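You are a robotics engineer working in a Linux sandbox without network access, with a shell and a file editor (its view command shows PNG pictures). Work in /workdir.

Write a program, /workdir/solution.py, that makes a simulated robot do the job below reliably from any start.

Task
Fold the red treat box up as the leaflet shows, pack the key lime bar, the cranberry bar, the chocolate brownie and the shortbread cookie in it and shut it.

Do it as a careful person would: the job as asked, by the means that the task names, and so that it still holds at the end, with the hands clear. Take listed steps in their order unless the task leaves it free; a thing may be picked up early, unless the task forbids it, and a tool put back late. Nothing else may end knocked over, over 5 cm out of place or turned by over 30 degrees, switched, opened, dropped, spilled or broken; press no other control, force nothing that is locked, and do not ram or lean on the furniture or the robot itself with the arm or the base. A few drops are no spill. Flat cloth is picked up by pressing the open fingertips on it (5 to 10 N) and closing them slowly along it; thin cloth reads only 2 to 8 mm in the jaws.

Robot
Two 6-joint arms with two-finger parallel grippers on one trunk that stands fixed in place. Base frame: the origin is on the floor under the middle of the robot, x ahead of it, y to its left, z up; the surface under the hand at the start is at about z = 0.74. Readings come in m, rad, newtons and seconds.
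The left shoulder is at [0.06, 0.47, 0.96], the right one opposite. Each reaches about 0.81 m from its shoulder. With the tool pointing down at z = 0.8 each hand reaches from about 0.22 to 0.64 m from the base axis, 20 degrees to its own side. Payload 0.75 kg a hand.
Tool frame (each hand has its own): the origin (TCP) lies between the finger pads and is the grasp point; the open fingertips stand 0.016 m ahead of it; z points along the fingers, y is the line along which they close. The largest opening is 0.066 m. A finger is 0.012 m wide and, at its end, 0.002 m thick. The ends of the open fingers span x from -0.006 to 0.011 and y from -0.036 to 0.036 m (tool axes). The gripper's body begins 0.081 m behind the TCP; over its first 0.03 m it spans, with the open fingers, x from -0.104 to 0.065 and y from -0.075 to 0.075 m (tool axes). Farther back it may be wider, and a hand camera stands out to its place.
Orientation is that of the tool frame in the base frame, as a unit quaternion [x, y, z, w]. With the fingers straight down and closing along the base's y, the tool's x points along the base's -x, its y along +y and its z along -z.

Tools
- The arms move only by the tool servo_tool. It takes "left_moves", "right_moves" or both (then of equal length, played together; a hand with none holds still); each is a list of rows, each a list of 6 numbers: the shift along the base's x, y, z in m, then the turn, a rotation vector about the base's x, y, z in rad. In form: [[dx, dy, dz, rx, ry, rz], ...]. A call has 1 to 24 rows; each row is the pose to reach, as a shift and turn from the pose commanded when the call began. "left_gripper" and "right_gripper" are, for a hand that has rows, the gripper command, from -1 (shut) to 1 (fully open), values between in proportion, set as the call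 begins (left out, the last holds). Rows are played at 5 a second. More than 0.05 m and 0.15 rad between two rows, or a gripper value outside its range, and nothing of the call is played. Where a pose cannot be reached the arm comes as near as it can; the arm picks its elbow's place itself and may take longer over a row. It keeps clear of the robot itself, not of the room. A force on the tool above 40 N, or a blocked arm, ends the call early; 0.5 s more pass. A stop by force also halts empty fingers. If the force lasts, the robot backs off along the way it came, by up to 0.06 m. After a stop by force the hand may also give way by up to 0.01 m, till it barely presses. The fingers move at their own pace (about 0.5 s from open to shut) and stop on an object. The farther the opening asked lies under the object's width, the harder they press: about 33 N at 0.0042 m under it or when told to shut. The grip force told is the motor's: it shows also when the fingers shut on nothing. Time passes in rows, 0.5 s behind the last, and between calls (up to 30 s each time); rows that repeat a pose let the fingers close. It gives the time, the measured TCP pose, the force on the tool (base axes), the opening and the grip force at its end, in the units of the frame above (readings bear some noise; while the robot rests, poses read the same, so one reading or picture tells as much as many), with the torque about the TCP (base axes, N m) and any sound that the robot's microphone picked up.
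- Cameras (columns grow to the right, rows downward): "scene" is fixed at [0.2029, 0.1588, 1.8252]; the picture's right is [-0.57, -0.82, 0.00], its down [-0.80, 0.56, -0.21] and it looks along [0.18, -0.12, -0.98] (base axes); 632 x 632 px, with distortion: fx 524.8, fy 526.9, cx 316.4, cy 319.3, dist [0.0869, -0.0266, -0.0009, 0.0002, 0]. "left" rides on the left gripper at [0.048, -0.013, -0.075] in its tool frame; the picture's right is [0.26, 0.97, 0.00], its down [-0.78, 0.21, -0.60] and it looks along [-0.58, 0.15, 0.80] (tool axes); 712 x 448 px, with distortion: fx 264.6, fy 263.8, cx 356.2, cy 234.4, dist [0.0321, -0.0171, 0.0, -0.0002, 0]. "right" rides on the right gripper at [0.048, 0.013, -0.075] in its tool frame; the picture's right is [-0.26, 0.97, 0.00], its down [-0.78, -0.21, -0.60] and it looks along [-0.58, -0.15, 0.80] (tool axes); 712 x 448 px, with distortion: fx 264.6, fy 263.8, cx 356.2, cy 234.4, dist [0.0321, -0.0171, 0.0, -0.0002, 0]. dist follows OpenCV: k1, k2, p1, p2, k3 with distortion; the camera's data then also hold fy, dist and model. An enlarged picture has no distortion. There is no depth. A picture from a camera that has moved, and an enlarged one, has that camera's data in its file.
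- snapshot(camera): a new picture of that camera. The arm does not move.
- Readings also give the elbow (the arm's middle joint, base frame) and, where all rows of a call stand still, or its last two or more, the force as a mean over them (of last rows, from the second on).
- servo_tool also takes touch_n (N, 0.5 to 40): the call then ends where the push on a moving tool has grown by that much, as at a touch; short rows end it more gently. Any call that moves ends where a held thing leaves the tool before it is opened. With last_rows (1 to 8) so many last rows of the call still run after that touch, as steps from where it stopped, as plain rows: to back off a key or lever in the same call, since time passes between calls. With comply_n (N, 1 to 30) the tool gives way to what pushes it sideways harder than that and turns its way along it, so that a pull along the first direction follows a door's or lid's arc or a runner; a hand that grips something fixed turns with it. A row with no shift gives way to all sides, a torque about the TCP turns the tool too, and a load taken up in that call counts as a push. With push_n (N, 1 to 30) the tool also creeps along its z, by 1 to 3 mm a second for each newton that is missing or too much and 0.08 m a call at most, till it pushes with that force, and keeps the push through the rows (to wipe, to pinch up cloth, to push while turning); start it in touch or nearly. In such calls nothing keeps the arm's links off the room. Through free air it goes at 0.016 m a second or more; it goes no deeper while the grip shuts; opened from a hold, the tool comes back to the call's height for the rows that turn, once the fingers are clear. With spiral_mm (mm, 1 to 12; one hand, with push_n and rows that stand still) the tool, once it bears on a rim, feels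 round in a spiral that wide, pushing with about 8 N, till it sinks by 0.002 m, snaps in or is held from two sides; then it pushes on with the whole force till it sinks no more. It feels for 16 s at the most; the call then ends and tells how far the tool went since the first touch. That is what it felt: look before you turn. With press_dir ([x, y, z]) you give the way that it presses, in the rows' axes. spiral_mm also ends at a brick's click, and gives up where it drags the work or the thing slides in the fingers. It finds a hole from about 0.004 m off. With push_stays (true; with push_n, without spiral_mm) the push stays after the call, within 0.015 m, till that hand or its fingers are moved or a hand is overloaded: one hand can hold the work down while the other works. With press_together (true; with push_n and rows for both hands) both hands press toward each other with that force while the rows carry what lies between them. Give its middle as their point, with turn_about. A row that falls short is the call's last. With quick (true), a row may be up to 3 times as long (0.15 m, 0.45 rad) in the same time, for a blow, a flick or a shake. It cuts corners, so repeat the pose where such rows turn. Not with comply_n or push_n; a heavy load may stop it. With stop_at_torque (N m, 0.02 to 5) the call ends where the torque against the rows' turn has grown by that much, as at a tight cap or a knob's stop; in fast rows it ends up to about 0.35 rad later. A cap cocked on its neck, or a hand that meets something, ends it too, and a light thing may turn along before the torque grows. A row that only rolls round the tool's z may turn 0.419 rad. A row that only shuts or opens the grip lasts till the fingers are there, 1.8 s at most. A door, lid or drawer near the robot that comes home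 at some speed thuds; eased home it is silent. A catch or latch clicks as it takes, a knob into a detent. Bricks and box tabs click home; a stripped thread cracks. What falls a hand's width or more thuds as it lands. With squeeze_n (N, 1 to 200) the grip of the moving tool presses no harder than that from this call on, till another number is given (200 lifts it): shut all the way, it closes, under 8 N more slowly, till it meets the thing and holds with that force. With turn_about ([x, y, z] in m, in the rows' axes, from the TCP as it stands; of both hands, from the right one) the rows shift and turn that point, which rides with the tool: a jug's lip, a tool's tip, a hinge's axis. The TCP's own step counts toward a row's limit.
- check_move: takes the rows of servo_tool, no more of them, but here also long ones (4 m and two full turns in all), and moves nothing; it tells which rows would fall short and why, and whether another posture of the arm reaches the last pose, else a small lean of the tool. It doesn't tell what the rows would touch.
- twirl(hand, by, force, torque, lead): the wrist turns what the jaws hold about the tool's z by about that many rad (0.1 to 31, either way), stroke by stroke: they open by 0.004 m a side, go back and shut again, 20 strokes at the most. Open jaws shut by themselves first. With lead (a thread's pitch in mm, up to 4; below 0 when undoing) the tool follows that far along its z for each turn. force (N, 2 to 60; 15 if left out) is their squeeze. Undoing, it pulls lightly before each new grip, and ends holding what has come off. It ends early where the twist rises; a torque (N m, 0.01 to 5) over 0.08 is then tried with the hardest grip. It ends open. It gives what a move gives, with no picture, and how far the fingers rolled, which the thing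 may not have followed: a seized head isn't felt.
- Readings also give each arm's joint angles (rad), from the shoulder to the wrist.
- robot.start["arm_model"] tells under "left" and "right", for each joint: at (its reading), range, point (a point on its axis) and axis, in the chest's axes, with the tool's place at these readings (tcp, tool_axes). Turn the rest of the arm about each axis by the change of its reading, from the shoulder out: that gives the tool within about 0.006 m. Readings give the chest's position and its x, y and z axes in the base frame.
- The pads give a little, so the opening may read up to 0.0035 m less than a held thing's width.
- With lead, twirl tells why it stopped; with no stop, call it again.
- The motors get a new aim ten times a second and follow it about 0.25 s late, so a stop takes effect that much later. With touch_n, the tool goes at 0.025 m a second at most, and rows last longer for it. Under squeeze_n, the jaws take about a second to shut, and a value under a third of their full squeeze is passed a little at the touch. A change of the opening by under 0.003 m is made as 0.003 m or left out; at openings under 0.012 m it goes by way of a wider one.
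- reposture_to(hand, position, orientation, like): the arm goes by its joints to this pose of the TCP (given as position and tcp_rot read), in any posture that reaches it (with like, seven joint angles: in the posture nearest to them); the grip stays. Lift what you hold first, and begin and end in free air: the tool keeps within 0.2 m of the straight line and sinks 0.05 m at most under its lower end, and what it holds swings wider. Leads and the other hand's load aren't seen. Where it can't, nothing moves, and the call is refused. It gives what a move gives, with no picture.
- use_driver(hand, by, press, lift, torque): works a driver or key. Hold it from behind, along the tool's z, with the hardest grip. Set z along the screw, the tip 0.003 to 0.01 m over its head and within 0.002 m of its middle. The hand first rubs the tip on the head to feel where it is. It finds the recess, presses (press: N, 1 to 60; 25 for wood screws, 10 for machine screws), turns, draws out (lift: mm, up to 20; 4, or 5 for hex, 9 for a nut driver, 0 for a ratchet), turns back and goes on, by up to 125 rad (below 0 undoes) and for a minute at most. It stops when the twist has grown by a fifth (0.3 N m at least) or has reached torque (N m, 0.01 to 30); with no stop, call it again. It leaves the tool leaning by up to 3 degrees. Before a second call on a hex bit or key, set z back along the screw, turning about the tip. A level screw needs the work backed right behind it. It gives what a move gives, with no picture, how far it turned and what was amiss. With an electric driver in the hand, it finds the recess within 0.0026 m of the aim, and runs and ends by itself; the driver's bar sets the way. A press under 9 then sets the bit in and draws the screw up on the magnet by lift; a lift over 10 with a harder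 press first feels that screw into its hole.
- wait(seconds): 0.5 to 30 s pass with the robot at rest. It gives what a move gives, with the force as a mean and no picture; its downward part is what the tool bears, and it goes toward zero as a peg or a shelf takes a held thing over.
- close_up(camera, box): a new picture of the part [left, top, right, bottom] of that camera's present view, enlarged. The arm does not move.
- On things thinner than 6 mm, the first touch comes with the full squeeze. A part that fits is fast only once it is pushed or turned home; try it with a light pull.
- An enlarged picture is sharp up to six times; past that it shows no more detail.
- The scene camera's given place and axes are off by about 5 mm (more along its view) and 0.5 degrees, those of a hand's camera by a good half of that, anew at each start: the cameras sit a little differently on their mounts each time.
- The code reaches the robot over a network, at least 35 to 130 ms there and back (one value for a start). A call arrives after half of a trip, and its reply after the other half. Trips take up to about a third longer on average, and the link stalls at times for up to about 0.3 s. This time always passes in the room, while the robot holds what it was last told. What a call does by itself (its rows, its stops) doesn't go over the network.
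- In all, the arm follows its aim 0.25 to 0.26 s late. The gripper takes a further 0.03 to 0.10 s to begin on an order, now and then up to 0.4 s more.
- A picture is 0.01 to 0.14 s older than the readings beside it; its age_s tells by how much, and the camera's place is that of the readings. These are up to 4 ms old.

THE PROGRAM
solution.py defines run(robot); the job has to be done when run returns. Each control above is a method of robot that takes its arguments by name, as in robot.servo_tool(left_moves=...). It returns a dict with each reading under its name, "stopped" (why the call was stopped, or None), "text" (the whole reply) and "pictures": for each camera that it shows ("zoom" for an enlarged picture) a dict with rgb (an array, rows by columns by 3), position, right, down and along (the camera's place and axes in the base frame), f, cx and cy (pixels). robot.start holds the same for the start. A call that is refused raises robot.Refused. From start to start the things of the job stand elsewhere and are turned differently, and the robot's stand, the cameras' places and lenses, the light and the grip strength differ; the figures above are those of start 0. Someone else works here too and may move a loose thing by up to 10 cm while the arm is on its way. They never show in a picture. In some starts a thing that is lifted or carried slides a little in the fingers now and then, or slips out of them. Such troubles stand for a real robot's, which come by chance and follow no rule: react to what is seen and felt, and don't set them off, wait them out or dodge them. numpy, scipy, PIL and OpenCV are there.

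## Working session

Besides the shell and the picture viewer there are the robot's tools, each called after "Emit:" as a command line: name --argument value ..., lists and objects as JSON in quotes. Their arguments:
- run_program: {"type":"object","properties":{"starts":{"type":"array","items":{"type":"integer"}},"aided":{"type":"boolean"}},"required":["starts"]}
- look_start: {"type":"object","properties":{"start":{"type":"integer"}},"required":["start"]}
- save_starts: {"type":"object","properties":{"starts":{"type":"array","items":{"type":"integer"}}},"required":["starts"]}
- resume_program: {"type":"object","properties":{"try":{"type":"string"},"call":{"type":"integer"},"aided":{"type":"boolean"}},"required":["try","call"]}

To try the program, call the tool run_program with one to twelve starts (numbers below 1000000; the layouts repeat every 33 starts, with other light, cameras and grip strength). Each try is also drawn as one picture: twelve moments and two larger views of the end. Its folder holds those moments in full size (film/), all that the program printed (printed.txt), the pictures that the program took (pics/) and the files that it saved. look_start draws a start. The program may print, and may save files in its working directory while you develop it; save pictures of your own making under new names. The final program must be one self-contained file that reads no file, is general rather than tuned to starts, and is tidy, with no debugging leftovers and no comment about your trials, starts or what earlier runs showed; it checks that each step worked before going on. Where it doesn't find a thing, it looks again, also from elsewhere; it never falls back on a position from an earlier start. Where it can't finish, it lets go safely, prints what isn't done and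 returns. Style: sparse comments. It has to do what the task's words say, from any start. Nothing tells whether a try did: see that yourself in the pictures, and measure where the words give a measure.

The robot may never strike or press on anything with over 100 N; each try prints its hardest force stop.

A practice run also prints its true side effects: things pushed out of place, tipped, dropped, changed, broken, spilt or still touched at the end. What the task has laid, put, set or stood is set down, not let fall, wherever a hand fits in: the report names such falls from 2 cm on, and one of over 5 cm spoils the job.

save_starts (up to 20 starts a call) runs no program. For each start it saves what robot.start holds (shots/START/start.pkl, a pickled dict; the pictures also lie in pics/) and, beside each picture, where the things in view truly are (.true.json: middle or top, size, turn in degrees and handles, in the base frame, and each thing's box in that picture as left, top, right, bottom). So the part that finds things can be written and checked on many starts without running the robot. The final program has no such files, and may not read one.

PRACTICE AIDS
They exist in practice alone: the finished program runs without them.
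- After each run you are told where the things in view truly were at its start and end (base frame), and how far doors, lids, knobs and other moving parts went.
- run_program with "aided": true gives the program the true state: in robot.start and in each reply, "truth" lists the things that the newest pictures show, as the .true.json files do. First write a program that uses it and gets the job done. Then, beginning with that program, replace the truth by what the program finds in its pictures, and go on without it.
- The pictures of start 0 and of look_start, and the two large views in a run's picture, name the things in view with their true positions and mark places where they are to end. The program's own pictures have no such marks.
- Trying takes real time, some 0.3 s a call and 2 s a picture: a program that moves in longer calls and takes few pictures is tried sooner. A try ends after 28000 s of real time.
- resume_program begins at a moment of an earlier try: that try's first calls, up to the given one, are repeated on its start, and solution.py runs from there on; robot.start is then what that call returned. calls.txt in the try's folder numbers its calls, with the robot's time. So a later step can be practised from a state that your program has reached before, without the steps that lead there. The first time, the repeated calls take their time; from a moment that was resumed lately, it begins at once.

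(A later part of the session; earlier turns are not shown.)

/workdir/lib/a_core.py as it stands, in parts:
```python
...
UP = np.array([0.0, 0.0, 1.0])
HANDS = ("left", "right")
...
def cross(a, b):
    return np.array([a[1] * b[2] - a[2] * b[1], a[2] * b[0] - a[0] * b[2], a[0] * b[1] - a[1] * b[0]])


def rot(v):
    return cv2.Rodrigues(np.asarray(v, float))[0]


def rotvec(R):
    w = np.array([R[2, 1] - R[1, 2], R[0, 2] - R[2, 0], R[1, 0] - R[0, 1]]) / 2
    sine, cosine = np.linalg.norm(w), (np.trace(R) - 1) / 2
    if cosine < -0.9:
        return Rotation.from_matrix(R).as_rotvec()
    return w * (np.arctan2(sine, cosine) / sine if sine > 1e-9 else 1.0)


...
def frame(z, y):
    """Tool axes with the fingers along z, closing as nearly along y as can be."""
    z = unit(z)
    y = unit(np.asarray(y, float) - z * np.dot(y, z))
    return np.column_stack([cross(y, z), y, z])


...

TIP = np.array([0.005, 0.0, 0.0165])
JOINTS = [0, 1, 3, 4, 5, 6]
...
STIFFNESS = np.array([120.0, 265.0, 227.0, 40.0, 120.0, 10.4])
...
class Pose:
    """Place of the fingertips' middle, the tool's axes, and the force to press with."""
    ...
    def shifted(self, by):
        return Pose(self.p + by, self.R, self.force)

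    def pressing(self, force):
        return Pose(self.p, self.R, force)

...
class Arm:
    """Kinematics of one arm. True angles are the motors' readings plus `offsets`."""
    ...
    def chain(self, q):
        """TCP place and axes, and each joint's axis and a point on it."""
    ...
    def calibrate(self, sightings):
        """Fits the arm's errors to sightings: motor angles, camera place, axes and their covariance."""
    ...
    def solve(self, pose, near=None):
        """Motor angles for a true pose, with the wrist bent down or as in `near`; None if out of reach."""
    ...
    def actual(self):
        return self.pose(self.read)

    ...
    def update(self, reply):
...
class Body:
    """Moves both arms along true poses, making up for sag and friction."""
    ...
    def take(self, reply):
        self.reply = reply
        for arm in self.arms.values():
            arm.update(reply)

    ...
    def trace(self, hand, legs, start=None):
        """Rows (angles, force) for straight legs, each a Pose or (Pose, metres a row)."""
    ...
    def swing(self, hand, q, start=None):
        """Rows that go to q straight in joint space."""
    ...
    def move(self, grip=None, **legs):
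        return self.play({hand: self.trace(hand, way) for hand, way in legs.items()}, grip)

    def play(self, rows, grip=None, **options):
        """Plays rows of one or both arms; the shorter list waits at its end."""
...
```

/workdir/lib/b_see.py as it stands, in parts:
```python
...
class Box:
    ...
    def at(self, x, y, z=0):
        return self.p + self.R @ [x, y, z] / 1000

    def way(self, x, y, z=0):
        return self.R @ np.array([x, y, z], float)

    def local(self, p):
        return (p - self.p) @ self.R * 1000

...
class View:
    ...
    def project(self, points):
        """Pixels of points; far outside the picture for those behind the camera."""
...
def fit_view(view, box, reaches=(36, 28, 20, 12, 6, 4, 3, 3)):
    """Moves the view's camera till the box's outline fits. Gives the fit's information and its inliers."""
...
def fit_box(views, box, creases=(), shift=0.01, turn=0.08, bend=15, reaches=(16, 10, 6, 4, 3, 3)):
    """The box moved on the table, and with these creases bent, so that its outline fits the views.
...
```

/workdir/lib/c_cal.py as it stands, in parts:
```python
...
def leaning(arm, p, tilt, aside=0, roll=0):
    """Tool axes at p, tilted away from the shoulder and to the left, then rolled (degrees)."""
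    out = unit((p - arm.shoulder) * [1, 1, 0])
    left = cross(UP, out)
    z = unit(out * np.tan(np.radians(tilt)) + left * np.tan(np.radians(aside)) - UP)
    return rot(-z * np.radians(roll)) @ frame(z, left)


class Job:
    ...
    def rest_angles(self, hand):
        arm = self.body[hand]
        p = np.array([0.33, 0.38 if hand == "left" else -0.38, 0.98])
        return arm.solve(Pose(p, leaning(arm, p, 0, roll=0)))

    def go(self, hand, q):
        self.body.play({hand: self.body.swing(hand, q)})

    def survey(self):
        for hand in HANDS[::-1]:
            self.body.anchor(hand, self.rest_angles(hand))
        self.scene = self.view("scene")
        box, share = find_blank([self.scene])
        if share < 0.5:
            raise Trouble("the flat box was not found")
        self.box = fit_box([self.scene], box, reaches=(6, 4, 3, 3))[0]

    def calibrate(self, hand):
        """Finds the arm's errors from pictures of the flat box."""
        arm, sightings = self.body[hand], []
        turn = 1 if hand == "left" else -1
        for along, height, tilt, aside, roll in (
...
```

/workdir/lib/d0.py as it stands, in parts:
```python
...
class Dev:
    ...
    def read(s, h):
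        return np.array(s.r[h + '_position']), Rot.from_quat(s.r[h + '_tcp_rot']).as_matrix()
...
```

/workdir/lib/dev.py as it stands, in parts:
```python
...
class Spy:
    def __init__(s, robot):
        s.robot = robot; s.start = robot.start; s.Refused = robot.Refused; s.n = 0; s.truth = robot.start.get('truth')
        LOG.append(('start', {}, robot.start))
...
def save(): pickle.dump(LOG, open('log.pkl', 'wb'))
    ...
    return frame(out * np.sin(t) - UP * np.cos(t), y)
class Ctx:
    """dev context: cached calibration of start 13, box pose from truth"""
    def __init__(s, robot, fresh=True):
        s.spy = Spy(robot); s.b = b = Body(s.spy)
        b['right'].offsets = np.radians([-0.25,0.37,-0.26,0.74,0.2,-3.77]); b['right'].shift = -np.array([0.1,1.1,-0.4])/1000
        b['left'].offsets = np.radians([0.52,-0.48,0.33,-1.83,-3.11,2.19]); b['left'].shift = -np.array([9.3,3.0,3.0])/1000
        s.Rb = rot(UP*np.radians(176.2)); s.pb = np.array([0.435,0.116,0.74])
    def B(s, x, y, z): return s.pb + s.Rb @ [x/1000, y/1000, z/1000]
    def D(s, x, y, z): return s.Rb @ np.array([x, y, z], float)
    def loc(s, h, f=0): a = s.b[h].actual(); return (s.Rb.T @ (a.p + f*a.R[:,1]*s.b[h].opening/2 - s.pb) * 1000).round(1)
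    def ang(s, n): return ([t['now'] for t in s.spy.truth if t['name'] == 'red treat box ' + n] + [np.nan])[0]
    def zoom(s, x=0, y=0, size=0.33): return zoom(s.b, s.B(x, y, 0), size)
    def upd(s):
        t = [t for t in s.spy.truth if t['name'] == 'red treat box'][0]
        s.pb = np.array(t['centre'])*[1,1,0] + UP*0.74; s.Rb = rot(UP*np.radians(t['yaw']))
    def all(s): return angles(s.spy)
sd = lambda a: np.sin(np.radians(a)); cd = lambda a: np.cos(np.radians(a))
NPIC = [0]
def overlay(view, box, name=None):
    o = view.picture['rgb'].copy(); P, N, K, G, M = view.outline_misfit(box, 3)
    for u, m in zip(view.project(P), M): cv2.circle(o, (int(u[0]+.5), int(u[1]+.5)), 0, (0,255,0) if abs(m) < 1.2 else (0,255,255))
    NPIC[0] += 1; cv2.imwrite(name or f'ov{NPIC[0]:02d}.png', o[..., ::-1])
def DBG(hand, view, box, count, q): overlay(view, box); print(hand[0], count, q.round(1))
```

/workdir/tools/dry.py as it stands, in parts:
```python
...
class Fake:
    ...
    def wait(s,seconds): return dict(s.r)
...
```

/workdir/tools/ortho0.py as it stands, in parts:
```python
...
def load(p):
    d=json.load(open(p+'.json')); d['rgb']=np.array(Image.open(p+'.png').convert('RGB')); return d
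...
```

View /workdir/view/o.png

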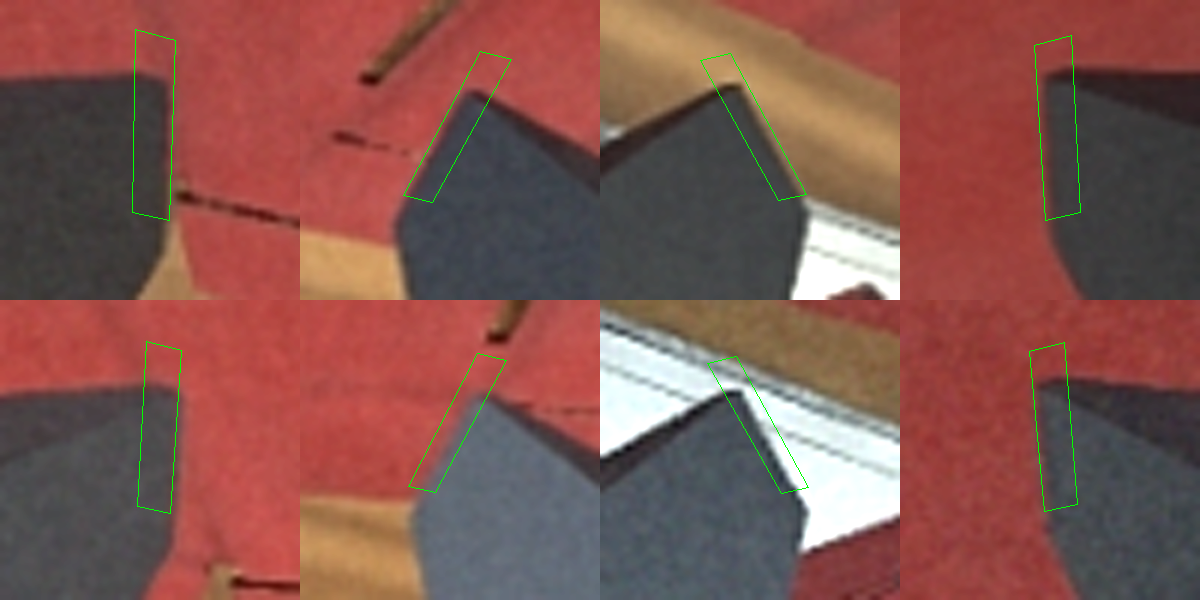

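View /workdir/view/p.png

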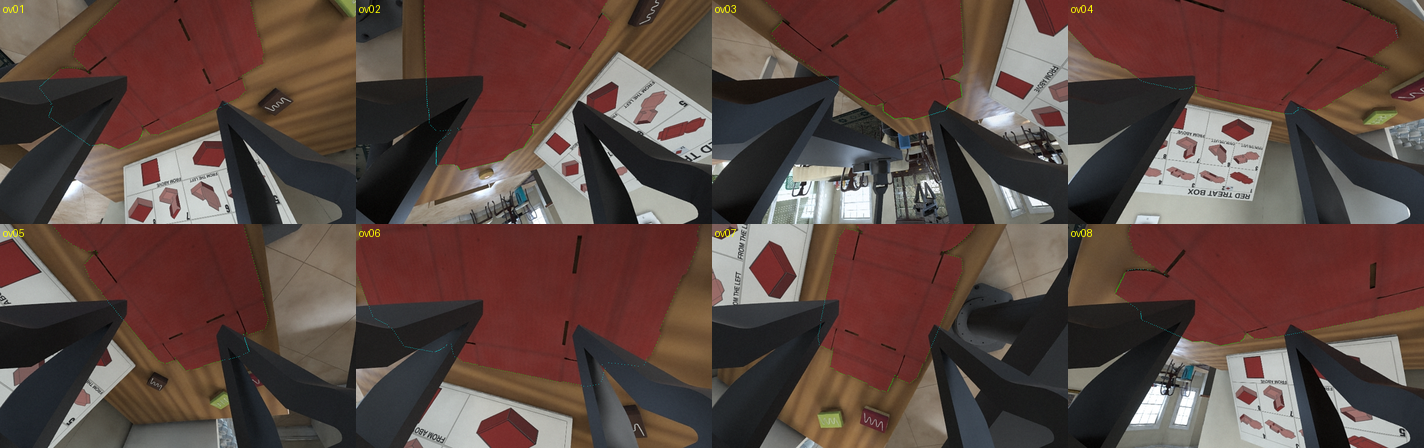

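```bash
cd /workdir
sed -i 's/^TIP = np.array(\[0.005, 0.0, 0.0165\])/TIP = np.array([0.004, 0.0, 0.0165])/' lib/a_core.py
python3 - <<'E'
s=open('/workdir/lib/dev.py').read()
i=s.index('class Ctx:'); j=s.index('sd = lambda')
s=s[:i]+s[j:]
s=s.replace("def DBG(hand, view, box, count, q): overlay(view, box); print(hand[0], count, q.round(1))","def DBG(*a): pass")
s+='''
import os
def _get(o): return {k: v for k, v in o.__dict__.items() if k not in ('robot',)}
def checkpoint(j, name):
    spy = j.body.robot; d = dict(job={k: v for k, v in j.__dict__.items() if k != 'body'}, arms={h: _get(a) for h, a in j.body.arms.items()}, n=spy.n, off=spy.off)
    d['job'] = {k: (('Box', v.__dict__) if isinstance(v, Box) else ('View', v.__dict__) if isinstance(v, View) else ('raw', v)) for k, v in d['job'].items()}
    pickle.dump(d, open(f'ck_{name}.pkl', 'wb')); print(f'[ck {name}: call {spy.n}]')
def restore(robot, run, name):
    d = pickle.load(open(f'/workdir/runs/{run}/ck_{name}.pkl', 'rb')); spy = Spy(robot); spy.n = d['n']; spy.off = d['off']
    j = Job.__new__(Job)
    for k, (kind, v) in d['job'].items():
        if kind != 'raw': o = globals()[kind].__new__(globals()[kind]); o.__dict__.update(v); v = o
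        setattr(j, k, v)
    j.body = b = Body.__new__(Body); b.robot = spy; b.arms = {}; b.reply = None
    for h, v in d['arms'].items(): a = b.arms[h] = Arm.__new__(Arm); a.__dict__.update(v)
    return j
TRUE = {'near side':'right side','far side':'left side','near front ear':'right front ear','far front ear':'left front ear','near back ear':'right back ear','far back ear':'left back ear','front':'front wall','top':'wall top','inner':'inner wall','back':'back wall','lid':'lid','flap':'lid flap','near wing':'right lid wing','far wing':'left lid wing'}
def ang(j, n): return ([t['now'] for t in j.body.robot.truth if t['name'] == 'red treat box ' + TRUE[n]] + [np.nan])[0]
def zm(j, x=0, y=0, size=0.33, z=0):
    P = j.box.at(x, y, z); c = j.scene.project(P); w = j.scene.picture['f'] * size / 2 / np.linalg.norm(P - j.scene.p)
    return j.view('scene', np.clip([c[0]-w, c[1]-w, c[0]+w, c[1]+w], 0, 631))
def loc(j, h, f=0): a = j.body[h].actual(); return j.box.local(a.p + f*a.R[:,1]*j.body[h].opening/2).round(1)
def felt(j, h): return (j.body[h].felt @ j.box.R).round(1)
def tr(j):
    out = ' '.join(f"{n}={ang(j,n):.0f}" for n in TRUE if abs(ang(j,n)) > 0.9)
    for t in j.body.robot.truth or []:
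        if t['name'] == 'red treat box': out += f" box {j.box.local(np.array(t['centre']) + j.body.robot.off).round(0)} {(t['yaw'] - np.degrees(j.box.yaw) + 180) % 360 - 180:.1f} tilt {t['tilt']}"
    return out
def setoff(j):
    spy = j.body.robot
    for t in spy.truth or []:
        if t['name'] == 'red treat box': spy.off = j.box.p - t['centre']
'''
s=s.replace("s.n = 0;","s.n = 0; s.off = np.zeros(3);")
open('/workdir/lib/dev.py','w').write(s)
s=open('/workdir/lib/c_cal.py').read()
s+='''
    def locate(self, **options):
        """Finds the box anew in the scene camera's picture."""
        corners = self.scene.project([self.box.at(x, y) for x in (-170, 170) for y in (-220, 350)])
        view = self.view("scene", np.clip(np.r_[corners.min(0), corners.max(0)], 0, 631))
        self.box, spread, count = fit_box([view], self.box, **options)
        return view, spread, count
'''
s=s.replace('''        self.box = fit_box([self.scene], box, reaches=(6, 4, 3, 3))[0]
''','''        self.box = fit_box([self.scene], box, reaches=(6, 4, 3, 3))[0]
        view = self.locate(reaches=(8, 5, 3, 3))[0]
        p, R = view.p, view.R
        fit_view(view, self.box, (5, 3, 3, 3))
        self.scene_shift, self.scene_turn = view.p - p, view.R @ R.T
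''')
open('/workdir/lib/c_cal.py','w').write(s)
E
cat > exp/e8.py <<'E'
def run(robot):
    spy = Spy(robot); j = Job(spy); b = j.body
    try:
        j.survey(); setoff(j); print(j.scene_shift, rotvec(j.scene_turn))
        for h in HANDS: j.calibrate(h)
        checkpoint(j, 'cal')
        L = b['left']; p = j.box.at(0, 0, 3); R = leaning(L, p, 10); P = Pose(p, R)
        b.move(grip=dict(left=0)); j.go('left', L.solve(P.shifted(UP*0.04)))
        b.move(left=[P.shifted(UP*0.008), (P, 0.003), P.pressing(-UP*8)]); print('touch', loc(j,'left'), felt(j,'left'))
        for V in (0, 6, 12, 24):
            Q = P.pressing(-UP*V) if V else P.shifted(UP*0.01); b.move(left=[Q])
            for d in (1, -1):
                b.move(left=[(Q.shifted(j.box.way(0, 0.03+0.03*d)), 0.008)]); zm(j, size=0.2); print(V, d, loc(j,'left'), felt(j,'left'), tr(j))
    finally: save()
E
./mk exp/e8.py
```

```text
(no output)
```

Emit:
run_program --starts '[18]' --aided true

```text
start 18: the program crashed; ended at 97 s after 60 calls; force stops 1, the hardest at 40 N; side effects: treat box is still touched; picture: runs/016_start18/film.png
truly, at the start (base frame, m): red treat box middle [0.424, 0.149, 0.741], turned -175.0 degrees; key lime bar middle [0.431, 0.468, 0.749], turned -144.0 degrees; red treat box inside top [0.424, 0.148, 0.743], turned -175.0 degrees; cranberry bar middle [0.326, 0.401, 0.749], turned -169.0 degrees; chocolate brownie middle [0.588, 0.349, 0.749], turned 123.0 degrees; shortbread cookie middle [0.48, -0.237, 0.749], turned 94.0 degrees; red treat box right back ear middle [0.323, 0.035, 0.741], turned to 0.0 degrees (shut 90.0, open 0.0); red treat box right lid wing middle [0.342, -0.068, 0.741], turned to 0.0 degrees (shut 90.0, open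 0.0); red treat box inner wall middle [0.41, 0.309, 0.741], turned to 0.0 degrees (shut 90.0, open 0.0); red treat box wall top middle [0.412, 0.282, 0.741], turned to -0.0 degrees (shut 90.0, open 0.0); red treat box right side middle [0.314, 0.14, 0.741], turned to 0.0 degrees (shut 90.0, open 0.0); red treat box front wall middle [0.415, 0.255, 0.741], turned to -0.0 degrees (shut 90.0, open 0.0); red treat box back wall middle [0.433, 0.044, 0.741], turned to -0.0 degrees (shut 90.0, open 0.0); red treat box lid middle [0.442, -0.056, 0.741], turned to 0.0 degrees (shut 90.0, open 0.0); red treat box left front ear middle [0.525, 0.266, 0.741], turned to -0.0 degrees (shut 90.0, open 0.0); red treat box right front ear middle [0.304, 0.247, 0.741], turned to -0.0 degrees (shut 90.0, open 0.0)
truly, at the end (base frame, m): red treat box middle [0.432, 0.116, 0.741], turned -174.0 degrees; key lime bar middle [0.431, 0.468, 0.749], turned -144.0 degrees; red treat box inside top [0.432, 0.114, 0.743], turned -174.0 degrees; cranberry bar middle [0.326, 0.401, 0.749], turned -169.0 degrees; chocolate brownie middle [0.588, 0.349, 0.749], turned 123.0 degrees; shortbread cookie middle [0.482, -0.258, 0.749], turned 89.0 degrees; red treat box front wall middle [0.421, 0.221, 0.742], turned to 0.2 degrees (shut 90.0, open 0.0); red treat box right side middle [0.322, 0.104, 0.742], turned to 0.4 degrees (shut 90.0, open 0.0); red treat box wall top middle [0.418, 0.248, 0.742], turned to -0.0 degrees (shut 90.0, open 0.0); red treat box left side middle [0.542, 0.128, 0.742], turned to 0.3 degrees (shut 90.0, open 0.0); red treat box back wall middle [0.443, 0.011, 0.742], turned to 0.1 degrees (shut 90.0, open 0.0); red treat box right front ear middle [0.31, 0.211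, 0.742], turned to 0.1 degrees (shut 90.0, open 0.0); red treat box inner wall middle [0.415, 0.275, 0.742], turned to -0.0 degrees (shut 90.0, open 0.0); red treat box left front ear middle [0.53, 0.234, 0.742], turned to 0.2 degrees (shut 90.0, open 0.0); red treat box right back ear middle [0.333, -0.001, 0.742], turned to 0.3 degrees (shut 90.0, open 0.0); red treat box left back ear middle [0.553, 0.023, 0.742], turned to 0.3 degrees (shut 90.0, open 0.0)
truly, parts that move: red treat box right back ear turns from 90 (shut) to 0 (open) degrees: 0 at the start, 0 to 0.3 on the way, 0.3 at the end; red treat box right lid wing turns from 90 (shut) to 0 (open) degrees: 0 at the start, 0 to 0 on the way, 0 at the end; red treat box inner wall turns from 90 (shut) to 0 (open) degrees: 0 at the start, 0 to 0 on the way, -0 at the end; red treat box wall top turns from 90 (shut) to 0 (open) degrees: -0 at the start, -0 to -0 on the way, -0 at the end; red treat box right side turns from 90 (shut) to 0 (open) degrees: 0 at the start, 0 to 0.4 on the way, 0.4 at the end; red treat box front wall turns from 90 (shut) to 0 (open) degrees: -0 at the start, -0 to 0.2 on the way, 0.2 at the end; red treat box back wall turns from 90 (shut) to 0 (open) degrees: -0 at the start, -0 to 0.3 on the way, 0.1 at the end; red treat box lid turns from 90 (shut) to 0 (open) degrees: 0 at the start, 0 to 0 on the way, 0 at the end
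[ 0.0006  0.0055 -0.0033] [-0.0053  0.0001 -0.0007]
left [1.3 2.  1.9 1.3 1.6 1.3 0.9 1.2] [ 0.2 -0.3  0.1  0.8  1.1 -1.3] [ 6.   4.1 -3.2] [-3.2  4.3  7.   3.8 -1.2 -0. ]
right [2.2 1.9 2.2 2.3 5.  1.4 1.2 1.6 1.3] [-0.8 -0.1  0.3  0.7 -1.8  2.7] [-9.8  5.8 -3.2] [-2.3 -0.2  2.1  3.6 -1.5  0.4]
[ck cal: call 40]
touch [ 2.  -2.2  1.6] [ 3.8 -5.4 14.2]
0 1 [-0.6 58.9 12.3] [ 6.4 -9.2  2.5]  box [ 1. -1.  1.] 0.3 tilt 0
0 -1 [-0.1  0.2 12. ] [-6.   7.6 -5. ]  box [ 1. -1.  1.] 0.3 tilt 0
6 1 [-6.9 51.8  1.8] [  4.4 -11.8  10.3]  box [-8. 49.  0.] 0.3 tilt 0
6 -1 [4.2 2.8 1.9] [-5.7  7.8 -1.3]  box [-1. 21.  0.] 0.3 tilt 0
12 1 [-9.7 45.9  1.6] [  5.6 -13.7  19.8]  box [-15.  62.   0.] 1.3 tilt 0
12 -1 [7.  5.9 1.9] [-5.1  8.5  3.6]  box [-3. 30.  0.] 1.3 tilt 0
Traceback (most recent call last):
  File "solution.py", line 700, in run
    b.move(left=[(Q.shifted(j.box.way(0, 0.03+0.03*d)), 0.008)]); zm(j, size=0.2); print(V, d, loc(j,'left'), felt(j,'left'), tr(j))
    ~~~~~~^^^^^^^^^^^^^^^^^^^^^^^^^^^^^^^^^^^^^^^^^^^^^^^^^^^^^^
  File "solution.py", line 244, in move
    return self.play({hand: self.trace(hand, way) for hand, way in legs.items()}, grip)
           ~~~~~~~~~^^^^^^^^^^^^^^^^^^^^^^^^^^^^^^^^^^^^^^^^^^^^^^^^^^^^^^^^^^^^^^^^^^^
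  File "solution.py", line 269, in play
    raise Trouble(self.reply["stopped"])
<run_path>.Trouble: stopped in row 4 (left hand): the force on the tool passed its limit at 40 N (the readings are from after the stop); the commanded pose is now the measured one
```

```bash
cd /workdir
sed -n 38,43p runs/016_start18/calls.txt | cut -c1-150
cat > exp/e9.py <<'E'
def run(robot):
    j = restore(robot, '016_start18', 'cal'); b = j.body; L, Rt = b['left'], b['right']; B, D = j.box.at, j.box.way
    try:
        p = B(0, 0, 1.5); P = Pose(p, leaning(L, p, 10))
        b.move(grip=dict(left=0.066)); j.go('left', L.solve(P.shifted(UP*0.04)))
        b.move(left=[P.shifted(UP*0.008), (P, 0.003), P.pressing(-UP*8)])
        b.move(left=[(P.shifted([0,-0.1,0]).pressing([0,-3,-8]), 0.01)]); here = L.actual()
        b.move(left=[(Pose(here.p, P.R), 0.004), Pose(here.p+UP*0.05, P.R)]); j.go('left', j.rest_angles('left'))
        j.box.p = j.box.p + [0,-0.095,0]; v, sp, n = j.locate(reaches=(40,24,12,6,4,3,3), shift=0.03); overlay(v, j.box); print(sp, n, tr(j)); checkpoint(j, 'moved')
        B, D = j.box.at, j.box.way
        p = B(-30, 60, 1.5); H = Pose(p, leaning(Rt, p, 35)); j.go('right', Rt.solve(H.shifted(UP*0.04)))
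        b.move(right=[H.shifted(UP*0.008), (H, 0.003), H.pressing(-UP*24)]); print('hold', loc(j,'right'), felt(j,'right'))
        for name, p, sh in (('card', B(20,-70,1.5), 0), ('table', B(20,-215,-1.5), 0)):
            P = Pose(p, leaning(L, p, 0)); t = P.R[:,1]
            b.move(grip=dict(left=0)); j.go('left', L.solve(P.shifted(UP*0.04))); b.move(left=[P.shifted(UP*0.008)])
            for V in (0, 8):
                Q = P.pressing(-UP*V) if V else P.shifted(UP*0.008); b.move(left=[(Q, 0.003)])
                for d in (0.025, -0.025):
                    b.move(left=[(Q.shifted(t*d), 0.006)]); print(name, V, ((L.actual().p-Q.p-t*d)@P.R*1000).round(1), (L.felt@P.R).round(1))
            b.move(left=[Pose(L.actual().p+UP*0.04, P.R)])
        zm(j); print(tr(j))
    finally: save()
E
./mk exp/e9.py
```

```text
38 68.0 s servo_tool
39 68.1 s snapshot
40 71.7 s servo_tool
41 73.0 s servo_tool
42 75.4 s servo_tool
43 77.2 s servo_tool
```

Emit:
resume_program --try "runs/016_start18" --call 40 --aided true

```text
start 18: the program ran to its end; ended at 123 s after 30 calls; force stops 0; side effects: treat box is still touched; treat box back is still touched; picture: runs/017_start18/film.png
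truly, at the start (base frame, m): red treat box middle [0.424, 0.149, 0.741], turned -175.0 degrees; key lime bar middle [0.431, 0.468, 0.749], turned -144.0 degrees; red treat box inside top [0.424, 0.148, 0.743], turned -175.0 degrees; cranberry bar middle [0.326, 0.401, 0.749], turned -169.0 degrees; chocolate brownie middle [0.588, 0.349, 0.749], turned 123.0 degrees; shortbread cookie middle [0.48, -0.237, 0.749], turned 94.0 degrees; red treat box right back ear middle [0.323, 0.035, 0.741], turned to 0.0 degrees (shut 90.0, open 0.0); red treat box right lid wing middle [0.342, -0.068, 0.741], turned to 0.0 degrees (shut 90.0, open 0.0); red treat box inner wall middle [0.41, 0.309, 0.741], turned to 0.0 degrees (shut 90.0, open 0.0); red treat box wall top middle [0.412, 0.282, 0.741], turned to -0.0 degrees (shut 90.0, open 0.0); red treat box right side middle [0.314, 0.14, 0.741], turned to 0.0 degrees (shut 90.0, open 0.0); red treat box front wall middle [0.415, 0.255, 0.741], turned to -0.0 degrees (shut 90.0, open 0.0); red treat box back wall middle [0.433, 0.044, 0.741], turned to -0.0 degrees (shut 90.0, open 0.0); red treat box lid middle [0.442, -0.056, 0.741], turned to 0.0 degrees (shut 90.0, open 0.0); red treat box left front ear middle [0.525, 0.266, 0.741], turned to -0.0 degrees (shut 90.0, open 0.0); red treat box right front ear middle [0.304, 0.247, 0.741], turned to -0.0 degrees (shut 90.0, open 0.0)
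truly, at the end (base frame, m): red treat box middle [0.438, 0.058, 0.741], turned -174.0 degrees; key lime bar middle [0.431, 0.468, 0.749], turned -144.0 degrees; red treat box inside top [0.438, 0.056, 0.743], turned -174.0 degrees; cranberry bar middle [0.326, 0.401, 0.749], turned -169.0 degrees; chocolate brownie middle [0.588, 0.349, 0.749], turned 123.0 degrees; shortbread cookie middle [0.485, -0.287, 0.749], turned 87.0 degrees; red treat box back wall middle [0.449, -0.047, 0.741], turned to 0.1 degrees (shut 90.0, open 0.0); red treat box inner wall middle [0.421, 0.217, 0.742], turned to -0.0 degrees (shut 90.0, open 0.0); red treat box wall top middle [0.424, 0.19, 0.742], turned to -0.0 degrees (shut 90.0, open 0.0); red treat box left back ear middle [0.558, -0.035, 0.742], turned to 0.1 degrees (shut 90.0, open 0.0); red treat box left side middle [0.548, 0.07, 0.741], turned to 0.1 degrees (shut 90.0, open 0.0); red treat box front wall middle [0.427, 0.163, 0.742], turned to 0.1 degrees (shut 90.0, open 0.0); red treat box right front ear middle [0.316, 0.153, 0.742], turned to -0.0 degrees (shut 90.0, open 0.0); red treat box right back ear middle [0.339, -0.058, 0.742], turned to 0.2 degrees (shut 90.0, open 0.0); red treat box lid middle [0.459, -0.147, 0.742], turned to -0.1 degrees (shut 90.0, open 0.0); red treat box right side middle [0.327, 0.047, 0.742], turned to 0.2 degrees (shut 90.0, open 0.0)
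truly, parts that move: red treat box right back ear turns from 90 (shut) to 0 (open) degrees: 0 at the start, 0 to 0.2 on the way, 0.2 at the end; red treat box right lid wing turns from 90 (shut) to 0 (open) degrees: 0 at the start, 0 to 0.1 on the way, 0.1 at the end; red treat box inner wall turns from 90 (shut) to 0 (open) degrees: 0 at the start, 0 to 0 on the way, -0 at the end; red treat box wall top turns from 90 (shut) to 0 (open) degrees: -0 at the start, -0 to -0 on the way, -0 at the end; red treat box right side turns from 90 (shut) to 0 (open) degrees: 0 at the start, 0 to 0.2 on the way, 0.2 at the end; red treat box front wall turns from 90 (shut) to 0 (open) degrees: -0 at the start, -0 to 0.2 on the way, 0.1 at the end; red treat box back wall turns from 90 (shut) to 0 (open) degrees: -0 at the start, -0 to 0.1 on the way, 0.1 at the end; red treat box lid turns from 90 (shut) to 0 (open) degrees: 0 at the start, -0.1 to 0 on the way, -0.1 at the end
[0.0001 0.0001 0.0004] 470  box [-1. -0.  0.] 0.3 tilt 0
[ck moved: call 47]
hold [-31.2  58.6   2.2] [ 1.3  4.7 29.2]
card 0 [ 2.6 -0.6  3.7] [ 9.7 -0.6 -2.5]
card 0 [-0.  -1.2  0.6] [ 9.   1.  -2.3]
card 8 [  3.8 -39.4   0.8] [  4.1 -11.4 -13. ]
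card 8 [ 3.3 10.6  0.9] [ 14.    3.5 -13.9]
table 0 [ 1.  -0.2  2.2] [-1.2 -0.7 -1.6]
table 0 [-0.2 -0.5  1.2] [ 9.   1.6 -2.9]
table 8 [  4.  -34.3   0.8] [  8.7 -14.9 -14.5]
table 8 [ 3.3 15.5  0.8] [ 12.1   8.5 -14.7]
 box [-2. -1.  0.] 0.3 tilt 0
```

```bash
cd /workdir
cat > exp/e10.py <<'E'
def run(robot):
    j = restore(robot, '017_start18', 'moved'); b = j.body; L, Rt = b['left'], b['right']
    try:
        for S in (6, 10, 14):
            B, D = j.box.at, j.box.way
            R0 = frame(D(0.045, sd(20), -cd(20)), D(-1, 0, 0))
            def P(a, w, F=(0,0,0), up=0):
                R = rot(D(0,1,0)*np.radians(a)) @ R0
                return Pose(B(-70.5, -40, 3+up) + R[:,1]*w/2, R, F)
            b.play({'left': b.swing('left', L.solve(P(0, .066, up=40)))}, dict(left=0.066))
            b.move(left=[P(0,.066,up=8), (P(0,.066), 0.003), P(0,.066,-UP*16)]); zm(j,-60); print('-- S', S, loc(j,'left',-1), loc(j,'left',1), felt(j,'left'))
            b.play({}, dict(left=0), squeeze_n=S); b.robot.wait(seconds=0.5)
            print(L.opening, b.reply['left_grip_force'], loc(j,'left',-1), loc(j,'left',1), felt(j,'left'), tr(j))
            for a in (3,6,9,12,16,20,25,30):
                b.move(left=[(P(a, L.opening, -UP*16), 0.003)]); print(a, L.opening, b.reply['left_grip_force'], loc(j,'left',-1), loc(j,'left',1), felt(j,'left'), ang(j,'far side'))
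                if L.opening < 0.04: break
            zm(j,-60); print(tr(j))
            if ang(j,'far side') > 15: break
            b.play({}, dict(left=0.066)); b.move(left=[P(0,.066,up=40)]); j.locate()
    finally: save()
E
./mk exp/e10.py
```

```text
(no output)
```

Emit:
resume_program --try "runs/017_start18" --call 47 --aided true

```text
start 18: the program ran to its end; ended at 142 s after 35 calls; force stops 0; side effects: none; picture: runs/018_start18/film.png
truly, at the start (base frame, m): red treat box middle [0.424, 0.149, 0.741], turned -175.0 degrees; key lime bar middle [0.431, 0.468, 0.749], turned -144.0 degrees; red treat box inside top [0.424, 0.148, 0.743], turned -175.0 degrees; cranberry bar middle [0.326, 0.401, 0.749], turned -169.0 degrees; chocolate brownie middle [0.588, 0.349, 0.749], turned 123.0 degrees; shortbread cookie middle [0.48, -0.237, 0.749], turned 94.0 degrees; red treat box right back ear middle [0.323, 0.035, 0.741], turned to 0.0 degrees (shut 90.0, open 0.0); red treat box right lid wing middle [0.342, -0.068, 0.741], turned to 0.0 degrees (shut 90.0, open 0.0); red treat box inner wall middle [0.41, 0.309, 0.741], turned to 0.0 degrees (shut 90.0, open 0.0); red treat box wall top middle [0.412, 0.282, 0.741], turned to -0.0 degrees (shut 90.0, open 0.0); red treat box right side middle [0.314, 0.14, 0.741], turned to 0.0 degrees (shut 90.0, open 0.0); red treat box front wall middle [0.415, 0.255, 0.741], turned to -0.0 degrees (shut 90.0, open 0.0); red treat box back wall middle [0.433, 0.044, 0.741], turned to -0.0 degrees (shut 90.0, open 0.0); red treat box lid middle [0.442, -0.056, 0.741], turned to 0.0 degrees (shut 90.0, open 0.0); red treat box left front ear middle [0.525, 0.266, 0.741],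 turned to -0.0 degrees (shut 90.0, open 0.0); red treat box right front ear middle [0.304, 0.247, 0.741], turned to -0.0 degrees (shut 90.0, open 0.0)
truly, at the end (base frame, m): red treat box middle [0.344, 0.035, 0.742], turned -159.0 degrees; key lime bar middle [0.431, 0.468, 0.749], turned -144.0 degrees; red treat box inside top [0.344, 0.033, 0.743], turned -159.0 degrees; cranberry bar middle [0.326, 0.401, 0.749], turned -169.0 degrees; chocolate brownie middle [0.588, 0.349, 0.749], turned 123.0 degrees; shortbread cookie middle [0.485, -0.287, 0.749], turned 88.0 degrees; red treat box left side middle [0.447, 0.075, 0.742], turned to 0.1 degrees (shut 90.0, open 0.0); red treat box left front ear middle [0.408, 0.175, 0.742], turned to 1.0 degrees (shut 90.0, open 0.0); red treat box left back ear middle [0.485, -0.023, 0.742], turned to 0.1 degrees (shut 90.0, open 0.0); red treat box front wall middle [0.306, 0.134, 0.742], turned to 0.2 degrees (shut 90.0, open 0.0); red treat box wall top middle [0.296, 0.159, 0.742], turned to 0.0 degrees (shut 90.0, open 0.0); red treat box inner wall middle [0.286, 0.184, 0.742], turned to 0.0 degrees (shut 90.0, open 0.0); red treat box back wall middle [0.382, -0.064, 0.742], turned to -0.0 degrees (shut 90.0, open 0.0); leaflet middle [0.729, 0.072, 0.873], turned -87.0 degrees; red treat box left lid wing middle [0.513, -0.124, 0.742], turned to 0.1 degrees (shut 90.0, open 0.0); red treat box right side middle [0.241, -0.005, 0.742], turned to 0.2 degrees (shut 90.0, open 0.0)
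truly, parts that move: red treat box right back ear turns from 90 (shut) to 0 (open) degrees: 0 at the start, 0 to 0.2 on the way, 0.2 at the end; red treat box right lid wing turns from 90 (shut) to 0 (open) degrees: 0 at the start, 0 to 0.1 on the way, 0.1 at the end; red treat box inner wall turns from 90 (shut) to 0 (open) degrees: 0 at the start, 0 to 0 on the way, 0 at the end; red treat box wall top turns from 90 (shut) to 0 (open) degrees: -0 at the start, -0 to -0 on the way, 0 at the end; red treat box right side turns from 90 (shut) to 0 (open) degrees: 0 at the start, 0 to 0.2 on the way, 0.2 at the end; red treat box front wall turns from 90 (shut) to 0 (open) degrees: -0 at the start, -0 to 0.2 on the way, 0.2 at the end; red treat box back wall turns from 90 (shut) to 0 (open) degrees: -0 at the start, -0.1 to -0 on the way, -0 at the end; red treat box lid turns from 90 (shut) to 0 (open) degrees: 0 at the start, 0 to 0 on the way, 0 at the end
-- S 6 [-68.4 -37.8   5.1] [-133.6  -35.9    2.6] [ 8.7 -8.1 22.1]
0.0281 4.2 [-96.7 -39.9   3.4] [-124.8  -39.3    3. ] [-6.7  3.4 17.4]  box [ 8. -2.  1.] 0.3 tilt 0
3 0.0 25.8 [-89.6 -47.4   3. ] [-89.6 -47.4   3. ] [-5.7  1.  10.7] -0.0
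 box [20. -7.  1.] 1.3 tilt 0
-- S 10 [-68.7 -40.5   2.9] [-133.9  -38.9   -0. ] [ 1.  -2.5 21.6]
0.0629 8.6 [-70.9 -40.4   2.6] [-133.8  -38.9    0.2] [-2.6  0.6 20.1]  box [0. 1. 0.] 0.2 tilt 0
3 0.0624 9.5 [-70.3 -41.2   2.7] [-132.7  -40.2    3.6] [-9.4  7.7  7.5] 4.0
6 0.0621 9.5 [-70.2 -41.4   2.7] [-132.2  -40.5    6.5] [-8.2  7.7  7.9] 7.6
9 0.0621 7.8 [-70.2 -41.4   2.6] [-131.9  -40.8    9.6] [-8.5  7.3  8.1] 11.4
12 0.0618 9.0 [-70.  -41.6   2.8] [-130.9  -41.2   12.9] [-8.1  7.4  8.1] 14.8
16 0.0421 0.0 [-72.7 -41.9   2.8] [-113.7  -40.9   12.1] [-1.4  0.8 12.1] 0.3
20 0.0 15.6 [-81.3 -42.7   3. ] [-81.3 -42.7   3. ] [-0.7  2.3  3.9] 0.4
 box [-9. -1.  0.] -0.8 tilt 0
-- S 14 [-68.8 -38.3   4.4] [-133.8  -36.3    1.9] [-0.1 -0.6 23.4]
0.017 10.4 [-105.   -41.6    2.9] [-122.   -41.4    2.6] [-3.3 -0.2 17.1] far front ear=1 box [12. -0.  1.] 2.1 tilt 0
3 0.0 2.9 [-91.3 -49.7   2.6] [-91.3 -49.7   2.6] [-11.    5.1   7.4] -0.1
far front ear=1 box [35.  1.  1.] 6.1 tilt 0
```

```bash
cd /workdir; cat > exp/e10.py <<'E'
def run(robot):
    j = restore(robot, '017_start18', 'moved'); b = j.body; L, Rt = b['left'], b['right']
    try:
        for S in (15, 22):
            B, D = j.box.at, j.box.way
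            R0 = frame(D(0.045, sd(20), -cd(20)), D(-1, 0, 0)); at = B(-74, -40, 2.7)
            def P(a, w, F=(0,0,0), up=0):
                R = rot(D(0,1,0)*np.radians(a)) @ R0
                return Pose(at + UP*up/1000 + R[:,1]*w/2, R, F)
            b.play({'left': b.swing('left', L.solve(P(0, .066, up=40)))}, dict(left=0.066))
            b.move(left=[P(0,.066,up=8), (P(0,.066), 0.003), P(0,.066,-UP*14)]); zm(j,-60); print('-- S', S, loc(j,'left',-1), loc(j,'left',1), felt(j,'left'))
            b.play({}, dict(left=0), squeeze_n=10); b.take(b.robot.wait(seconds=0.5))
            print(L.opening, b.reply['left_grip_force'], loc(j,'left',-1), loc(j,'left',1), felt(j,'left'), tr(j))
            at = B(*loc(j,'left',-1))
            for a in (5,8,12,15,18,21,25,30):
                b.play({'left': b.trace('left', [(P(a, L.opening, -UP*20), 0.003)])}, squeeze_n=10 if a < 6 else S); print(a, L.opening, b.reply['left_grip_force'], loc(j,'left',-1), loc(j,'left',1), felt(j,'left'), ang(j,'far side'))
                if L.opening < 0.04: break
            zm(j,-60); print(tr(j))
            b.play({}, dict(left=0.066)); b.move(left=[P(a,.066,up=10), P(0,.066,up=60)]); j.locate(); print(tr(j))
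            if ang(j,'far side') > 5: break
    finally: save()
E
./mk exp/e10.py
```

```text
(no output)
```

Emit:
resume_program --try "runs/017_start18" --call 47 --aided true

```text
start 18: the program crashed; ended at 107 s after 14 calls; force stops 0; side effects: none; picture: runs/019_start18/film.png
truly, at the start (base frame, m): red treat box middle [0.424, 0.149, 0.741], turned -175.0 degrees; key lime bar middle [0.431, 0.468, 0.749], turned -144.0 degrees; red treat box inside top [0.424, 0.148, 0.743], turned -175.0 degrees; cranberry bar middle [0.326, 0.401, 0.749], turned -169.0 degrees; chocolate brownie middle [0.588, 0.349, 0.749], turned 123.0 degrees; shortbread cookie middle [0.48, -0.237, 0.749], turned 94.0 degrees; red treat box right back ear middle [0.323, 0.035, 0.741], turned to 0.0 degrees (shut 90.0, open 0.0); red treat box right lid wing middle [0.342, -0.068, 0.741], turned to 0.0 degrees (shut 90.0, open 0.0); red treat box inner wall middle [0.41, 0.309, 0.741], turned to 0.0 degrees (shut 90.0, open 0.0); red treat box wall top middle [0.412, 0.282, 0.741], turned to -0.0 degrees (shut 90.0, open 0.0); red treat box right side middle [0.314, 0.14, 0.741], turned to 0.0 degrees (shut 90.0, open 0.0); red treat box front wall middle [0.415, 0.255, 0.741], turned to -0.0 degrees (shut 90.0, open 0.0); red treat box back wall middle [0.433, 0.044, 0.741], turned to -0.0 degrees (shut 90.0, open 0.0); red treat box lid middle [0.442, -0.056, 0.741], turned to 0.0 degrees (shut 90.0, open 0.0); red treat box left front ear middle [0.525, 0.266, 0.741], turned to -0.0 degrees (shut 90.0, open 0.0); red treat box right front ear middle [0.304, 0.247, 0.741], turned to -0.0 degrees (shut 90.0, open 0.0)
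truly, at the end (base frame, m): red treat box middle [0.421, 0.053, 0.742], turned -170.0 degrees; key lime bar middle [0.431, 0.468, 0.749], turned -144.0 degrees; red treat box inside top [0.421, 0.051, 0.743], turned -170.0 degrees; cranberry bar middle [0.326, 0.401, 0.749], turned -169.0 degrees; chocolate brownie middle [0.588, 0.349, 0.749], turned 123.0 degrees; shortbread cookie middle [0.485, -0.289, 0.749], turned 88.0 degrees; red treat box left side middle [0.53, 0.071, 0.742], turned to 0.2 degrees (shut 90.0, open 0.0); red treat box left front ear middle [0.512, 0.177, 0.742], turned to 0.1 degrees (shut 90.0, open 0.0); red treat box front wall middle [0.403, 0.157, 0.742], turned to 0.0 degrees (shut 90.0, open 0.0); red treat box wall top middle [0.399, 0.184, 0.742], turned to -0.0 degrees (shut 90.0, open 0.0); red treat box left back ear middle [0.547, -0.033, 0.742], turned to 0.1 degrees (shut 90.0, open 0.0); red treat box inner wall middle [0.394, 0.21, 0.742], turned to -0.0 degrees (shut 90.0, open 0.0); red treat box back wall middle [0.438, -0.052, 0.742], turned to -0.0 degrees (shut 90.0, open 0.0); leaflet middle [0.729, 0.072, 0.873], turned -87.0 degrees; red treat box right side middle [0.312, 0.034, 0.742], turned to 0.2 degrees (shut 90.0, open 0.0); red treat box right front ear middle [0.294, 0.14, 0.742], turned to 0.0 degrees (shut 90.0, open 0.0)
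truly, parts that move: red treat box right back ear turns from 90 (shut) to 0 (open) degrees: 0 at the start, 0 to 0.2 on the way, 0.2 at the end; red treat box right lid wing turns from 90 (shut) to 0 (open) degrees: 0 at the start, 0 to 0.1 on the way, 0.1 at the end; red treat box inner wall turns from 90 (shut) to 0 (open) degrees: 0 at the start, 0 to 0 on the way, -0 at the end; red treat box wall top turns from 90 (shut) to 0 (open) degrees: -0 at the start, -0 to -0 on the way, -0 at the end; red treat box right side turns from 90 (shut) to 0 (open) degrees: 0 at the start, 0 to 0.2 on the way, 0.2 at the end; red treat box front wall turns from 90 (shut) to 0 (open) degrees: -0 at the start, -0 to 0.5 on the way, 0 at the end; red treat box back wall turns from 90 (shut) to 0 (open) degrees: -0 at the start, -0 to -0 on the way, -0 at the end; red treat box lid turns from 90 (shut) to 0 (open) degrees: 0 at the start, 0 to 0 on the way, 0 at the end
-- S 15 [-71.2 -39.    3.2] [-136.2  -37.3    0.3] [ 5.9 -6.4 20.4]
0.0597 8.7 [-76.  -38.9   3. ] [-135.7  -37.4    0.5] [-2.   1.4 18.3]  box [-2. -0.  0.] 0.3 tilt 0
5 0.0594 9.6 [-75.5 -38.9   2.8] [-134.8  -37.6    5.8] [-12.    8.7  12.1] 6.6
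8 0.0475 8.7 [-82.7 -41.6   3.2] [-130.   -41.     8.2] [-3.7  3.2  9.4] 8.0
12 0.0192 0.1 [-85.4 -42.1   2.6] [-104.4  -41.7    5.6] [-4.4  1.3 14.5] 0.1
 box [ 3. -2.  1.] 1.3 tilt 0
 box [-1. -0.  1.] 0.6 tilt 0
Traceback (most recent call last):
  File "solution.py", line 698, in run
    b.move(left=[P(0,.066,up=8), (P(0,.066), 0.003), P(0,.066,-UP*14)]); zm(j,-60); print('-- S', S, loc(j,'left',-1), loc(j,'left',1), felt(j,'left'))
    ~~~~~~^^^^^^^^^^^^^^^^^^^^^^^^^^^^^^^^^^^^^^^^^^^^^^^^^^^^^^^^^^^^^
  File "solution.py", line 244, in move
    return self.play({hand: self.trace(hand, way) for hand, way in legs.items()}, grip)
           ~~~~~~~~~^^^^^^^^^^^^^^^^^^^^^^^^^^^^^^^^^^^^^^^^^^^^^^^^^^^^^^^^^^^^^^^^^^^
  File "solution.py", line 264, in play
    self.take(self.robot.servo_tool(**moves, **options))
              ~~~~~~~~~~~~~~~~~~~~~^^^^^^^^^^^^^^^^^^^^
  File "solution.py", line 631, in call
    r = getattr(s.robot, name)(**kw); s.n += 1
Refused: row 1 steps farther than a row can; nothing moved
```

```bash
cd /workdir; python3 - <<'E'
import pickle
exec(open('lib/a_core.py').read())
np.set_printoptions(precision=1,suppress=True)
sd = lambda a: np.sin(np.radians(a)); cd = lambda a: np.cos(np.radians(a))
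st=pickle.load(open('shots/13/start.pkl','rb')); a=Arm('left',st); Rb=rot(UP*np.radians(176.2)); pb=np.array([0.435,0.116,0.74])
Rl=frame(Rb@[-sd(40),0,-cd(40)],Rb@[-1,0,0])
for k,th,act in ((-10,1.6,(124.6,-42.6,-7.6)),(-6,4.4,(125.3,-43.6,-4.7)),(-3,6.1,(125.6,-43.9,-3.3)),(0,8.7,(125.7,-44.3,-.9)),(10,11.8,(127.8,-43.3,4)),(20,14.6,(128.6,-44.3,8.1)),(45,33.6,(122.1,-42.9,22.5)),(80,63.3,(102,-38.5,34)),(100,87.9,(86.2,-36.2,37.3)),(120,110.2,(72.3,-35.2,33.9)),(140,135.1,(59.8,-35.4,26.1))):
    c=np.array([86.5+38*cd(k),-40,1.5+38*sd(k)]); P=pb+Rb@c/1000; q=a.solve(Pose(P+Rl[:,1]*0.033,Rl)); p,R,ax,pts=a.chain(q)
    J=np.cross(ax,P-pts).T; C=J@np.diag(1/STIFFNESS)@J.T; F=Rb.T@np.linalg.solve(C,Rb@(np.array(act)-c)/1000)
    print(th,F,'normal',round(F@[sd(th),0,-cd(th)],1))
print(Rb.T@C@Rb*1000)
E
```

```text
1.6 [-0.8 -0.3 -3.4] normal 3.4
4.4 [ 0.7 -1.7 -1.1] normal 1.2
6.1 [ 0.3 -1.5 -2.2] normal 2.2
8.7 [ 1.2 -2.3 -0.6] normal 0.7
11.8 [ 2.4 -1.4 -2.5] normal 2.9
14.6 [ 3.8 -1.7 -4.1] normal 4.9
33.6 [ 7.6 -2.8 -0.2] normal 4.4
63.3 [ 6.6 -0.2 -1. ] normal 6.4
87.9 [5.3 0.5 1.3] normal 5.3
110.2 [3.7 1.4 1. ] normal 3.8
135.1 [ 0.8  2.3 -0.5] normal 0.2
[[ 1.3  0.4 -0.6]
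 [ 0.4  2.   0.6]
 [-0.6  0.6  1.1]]
```

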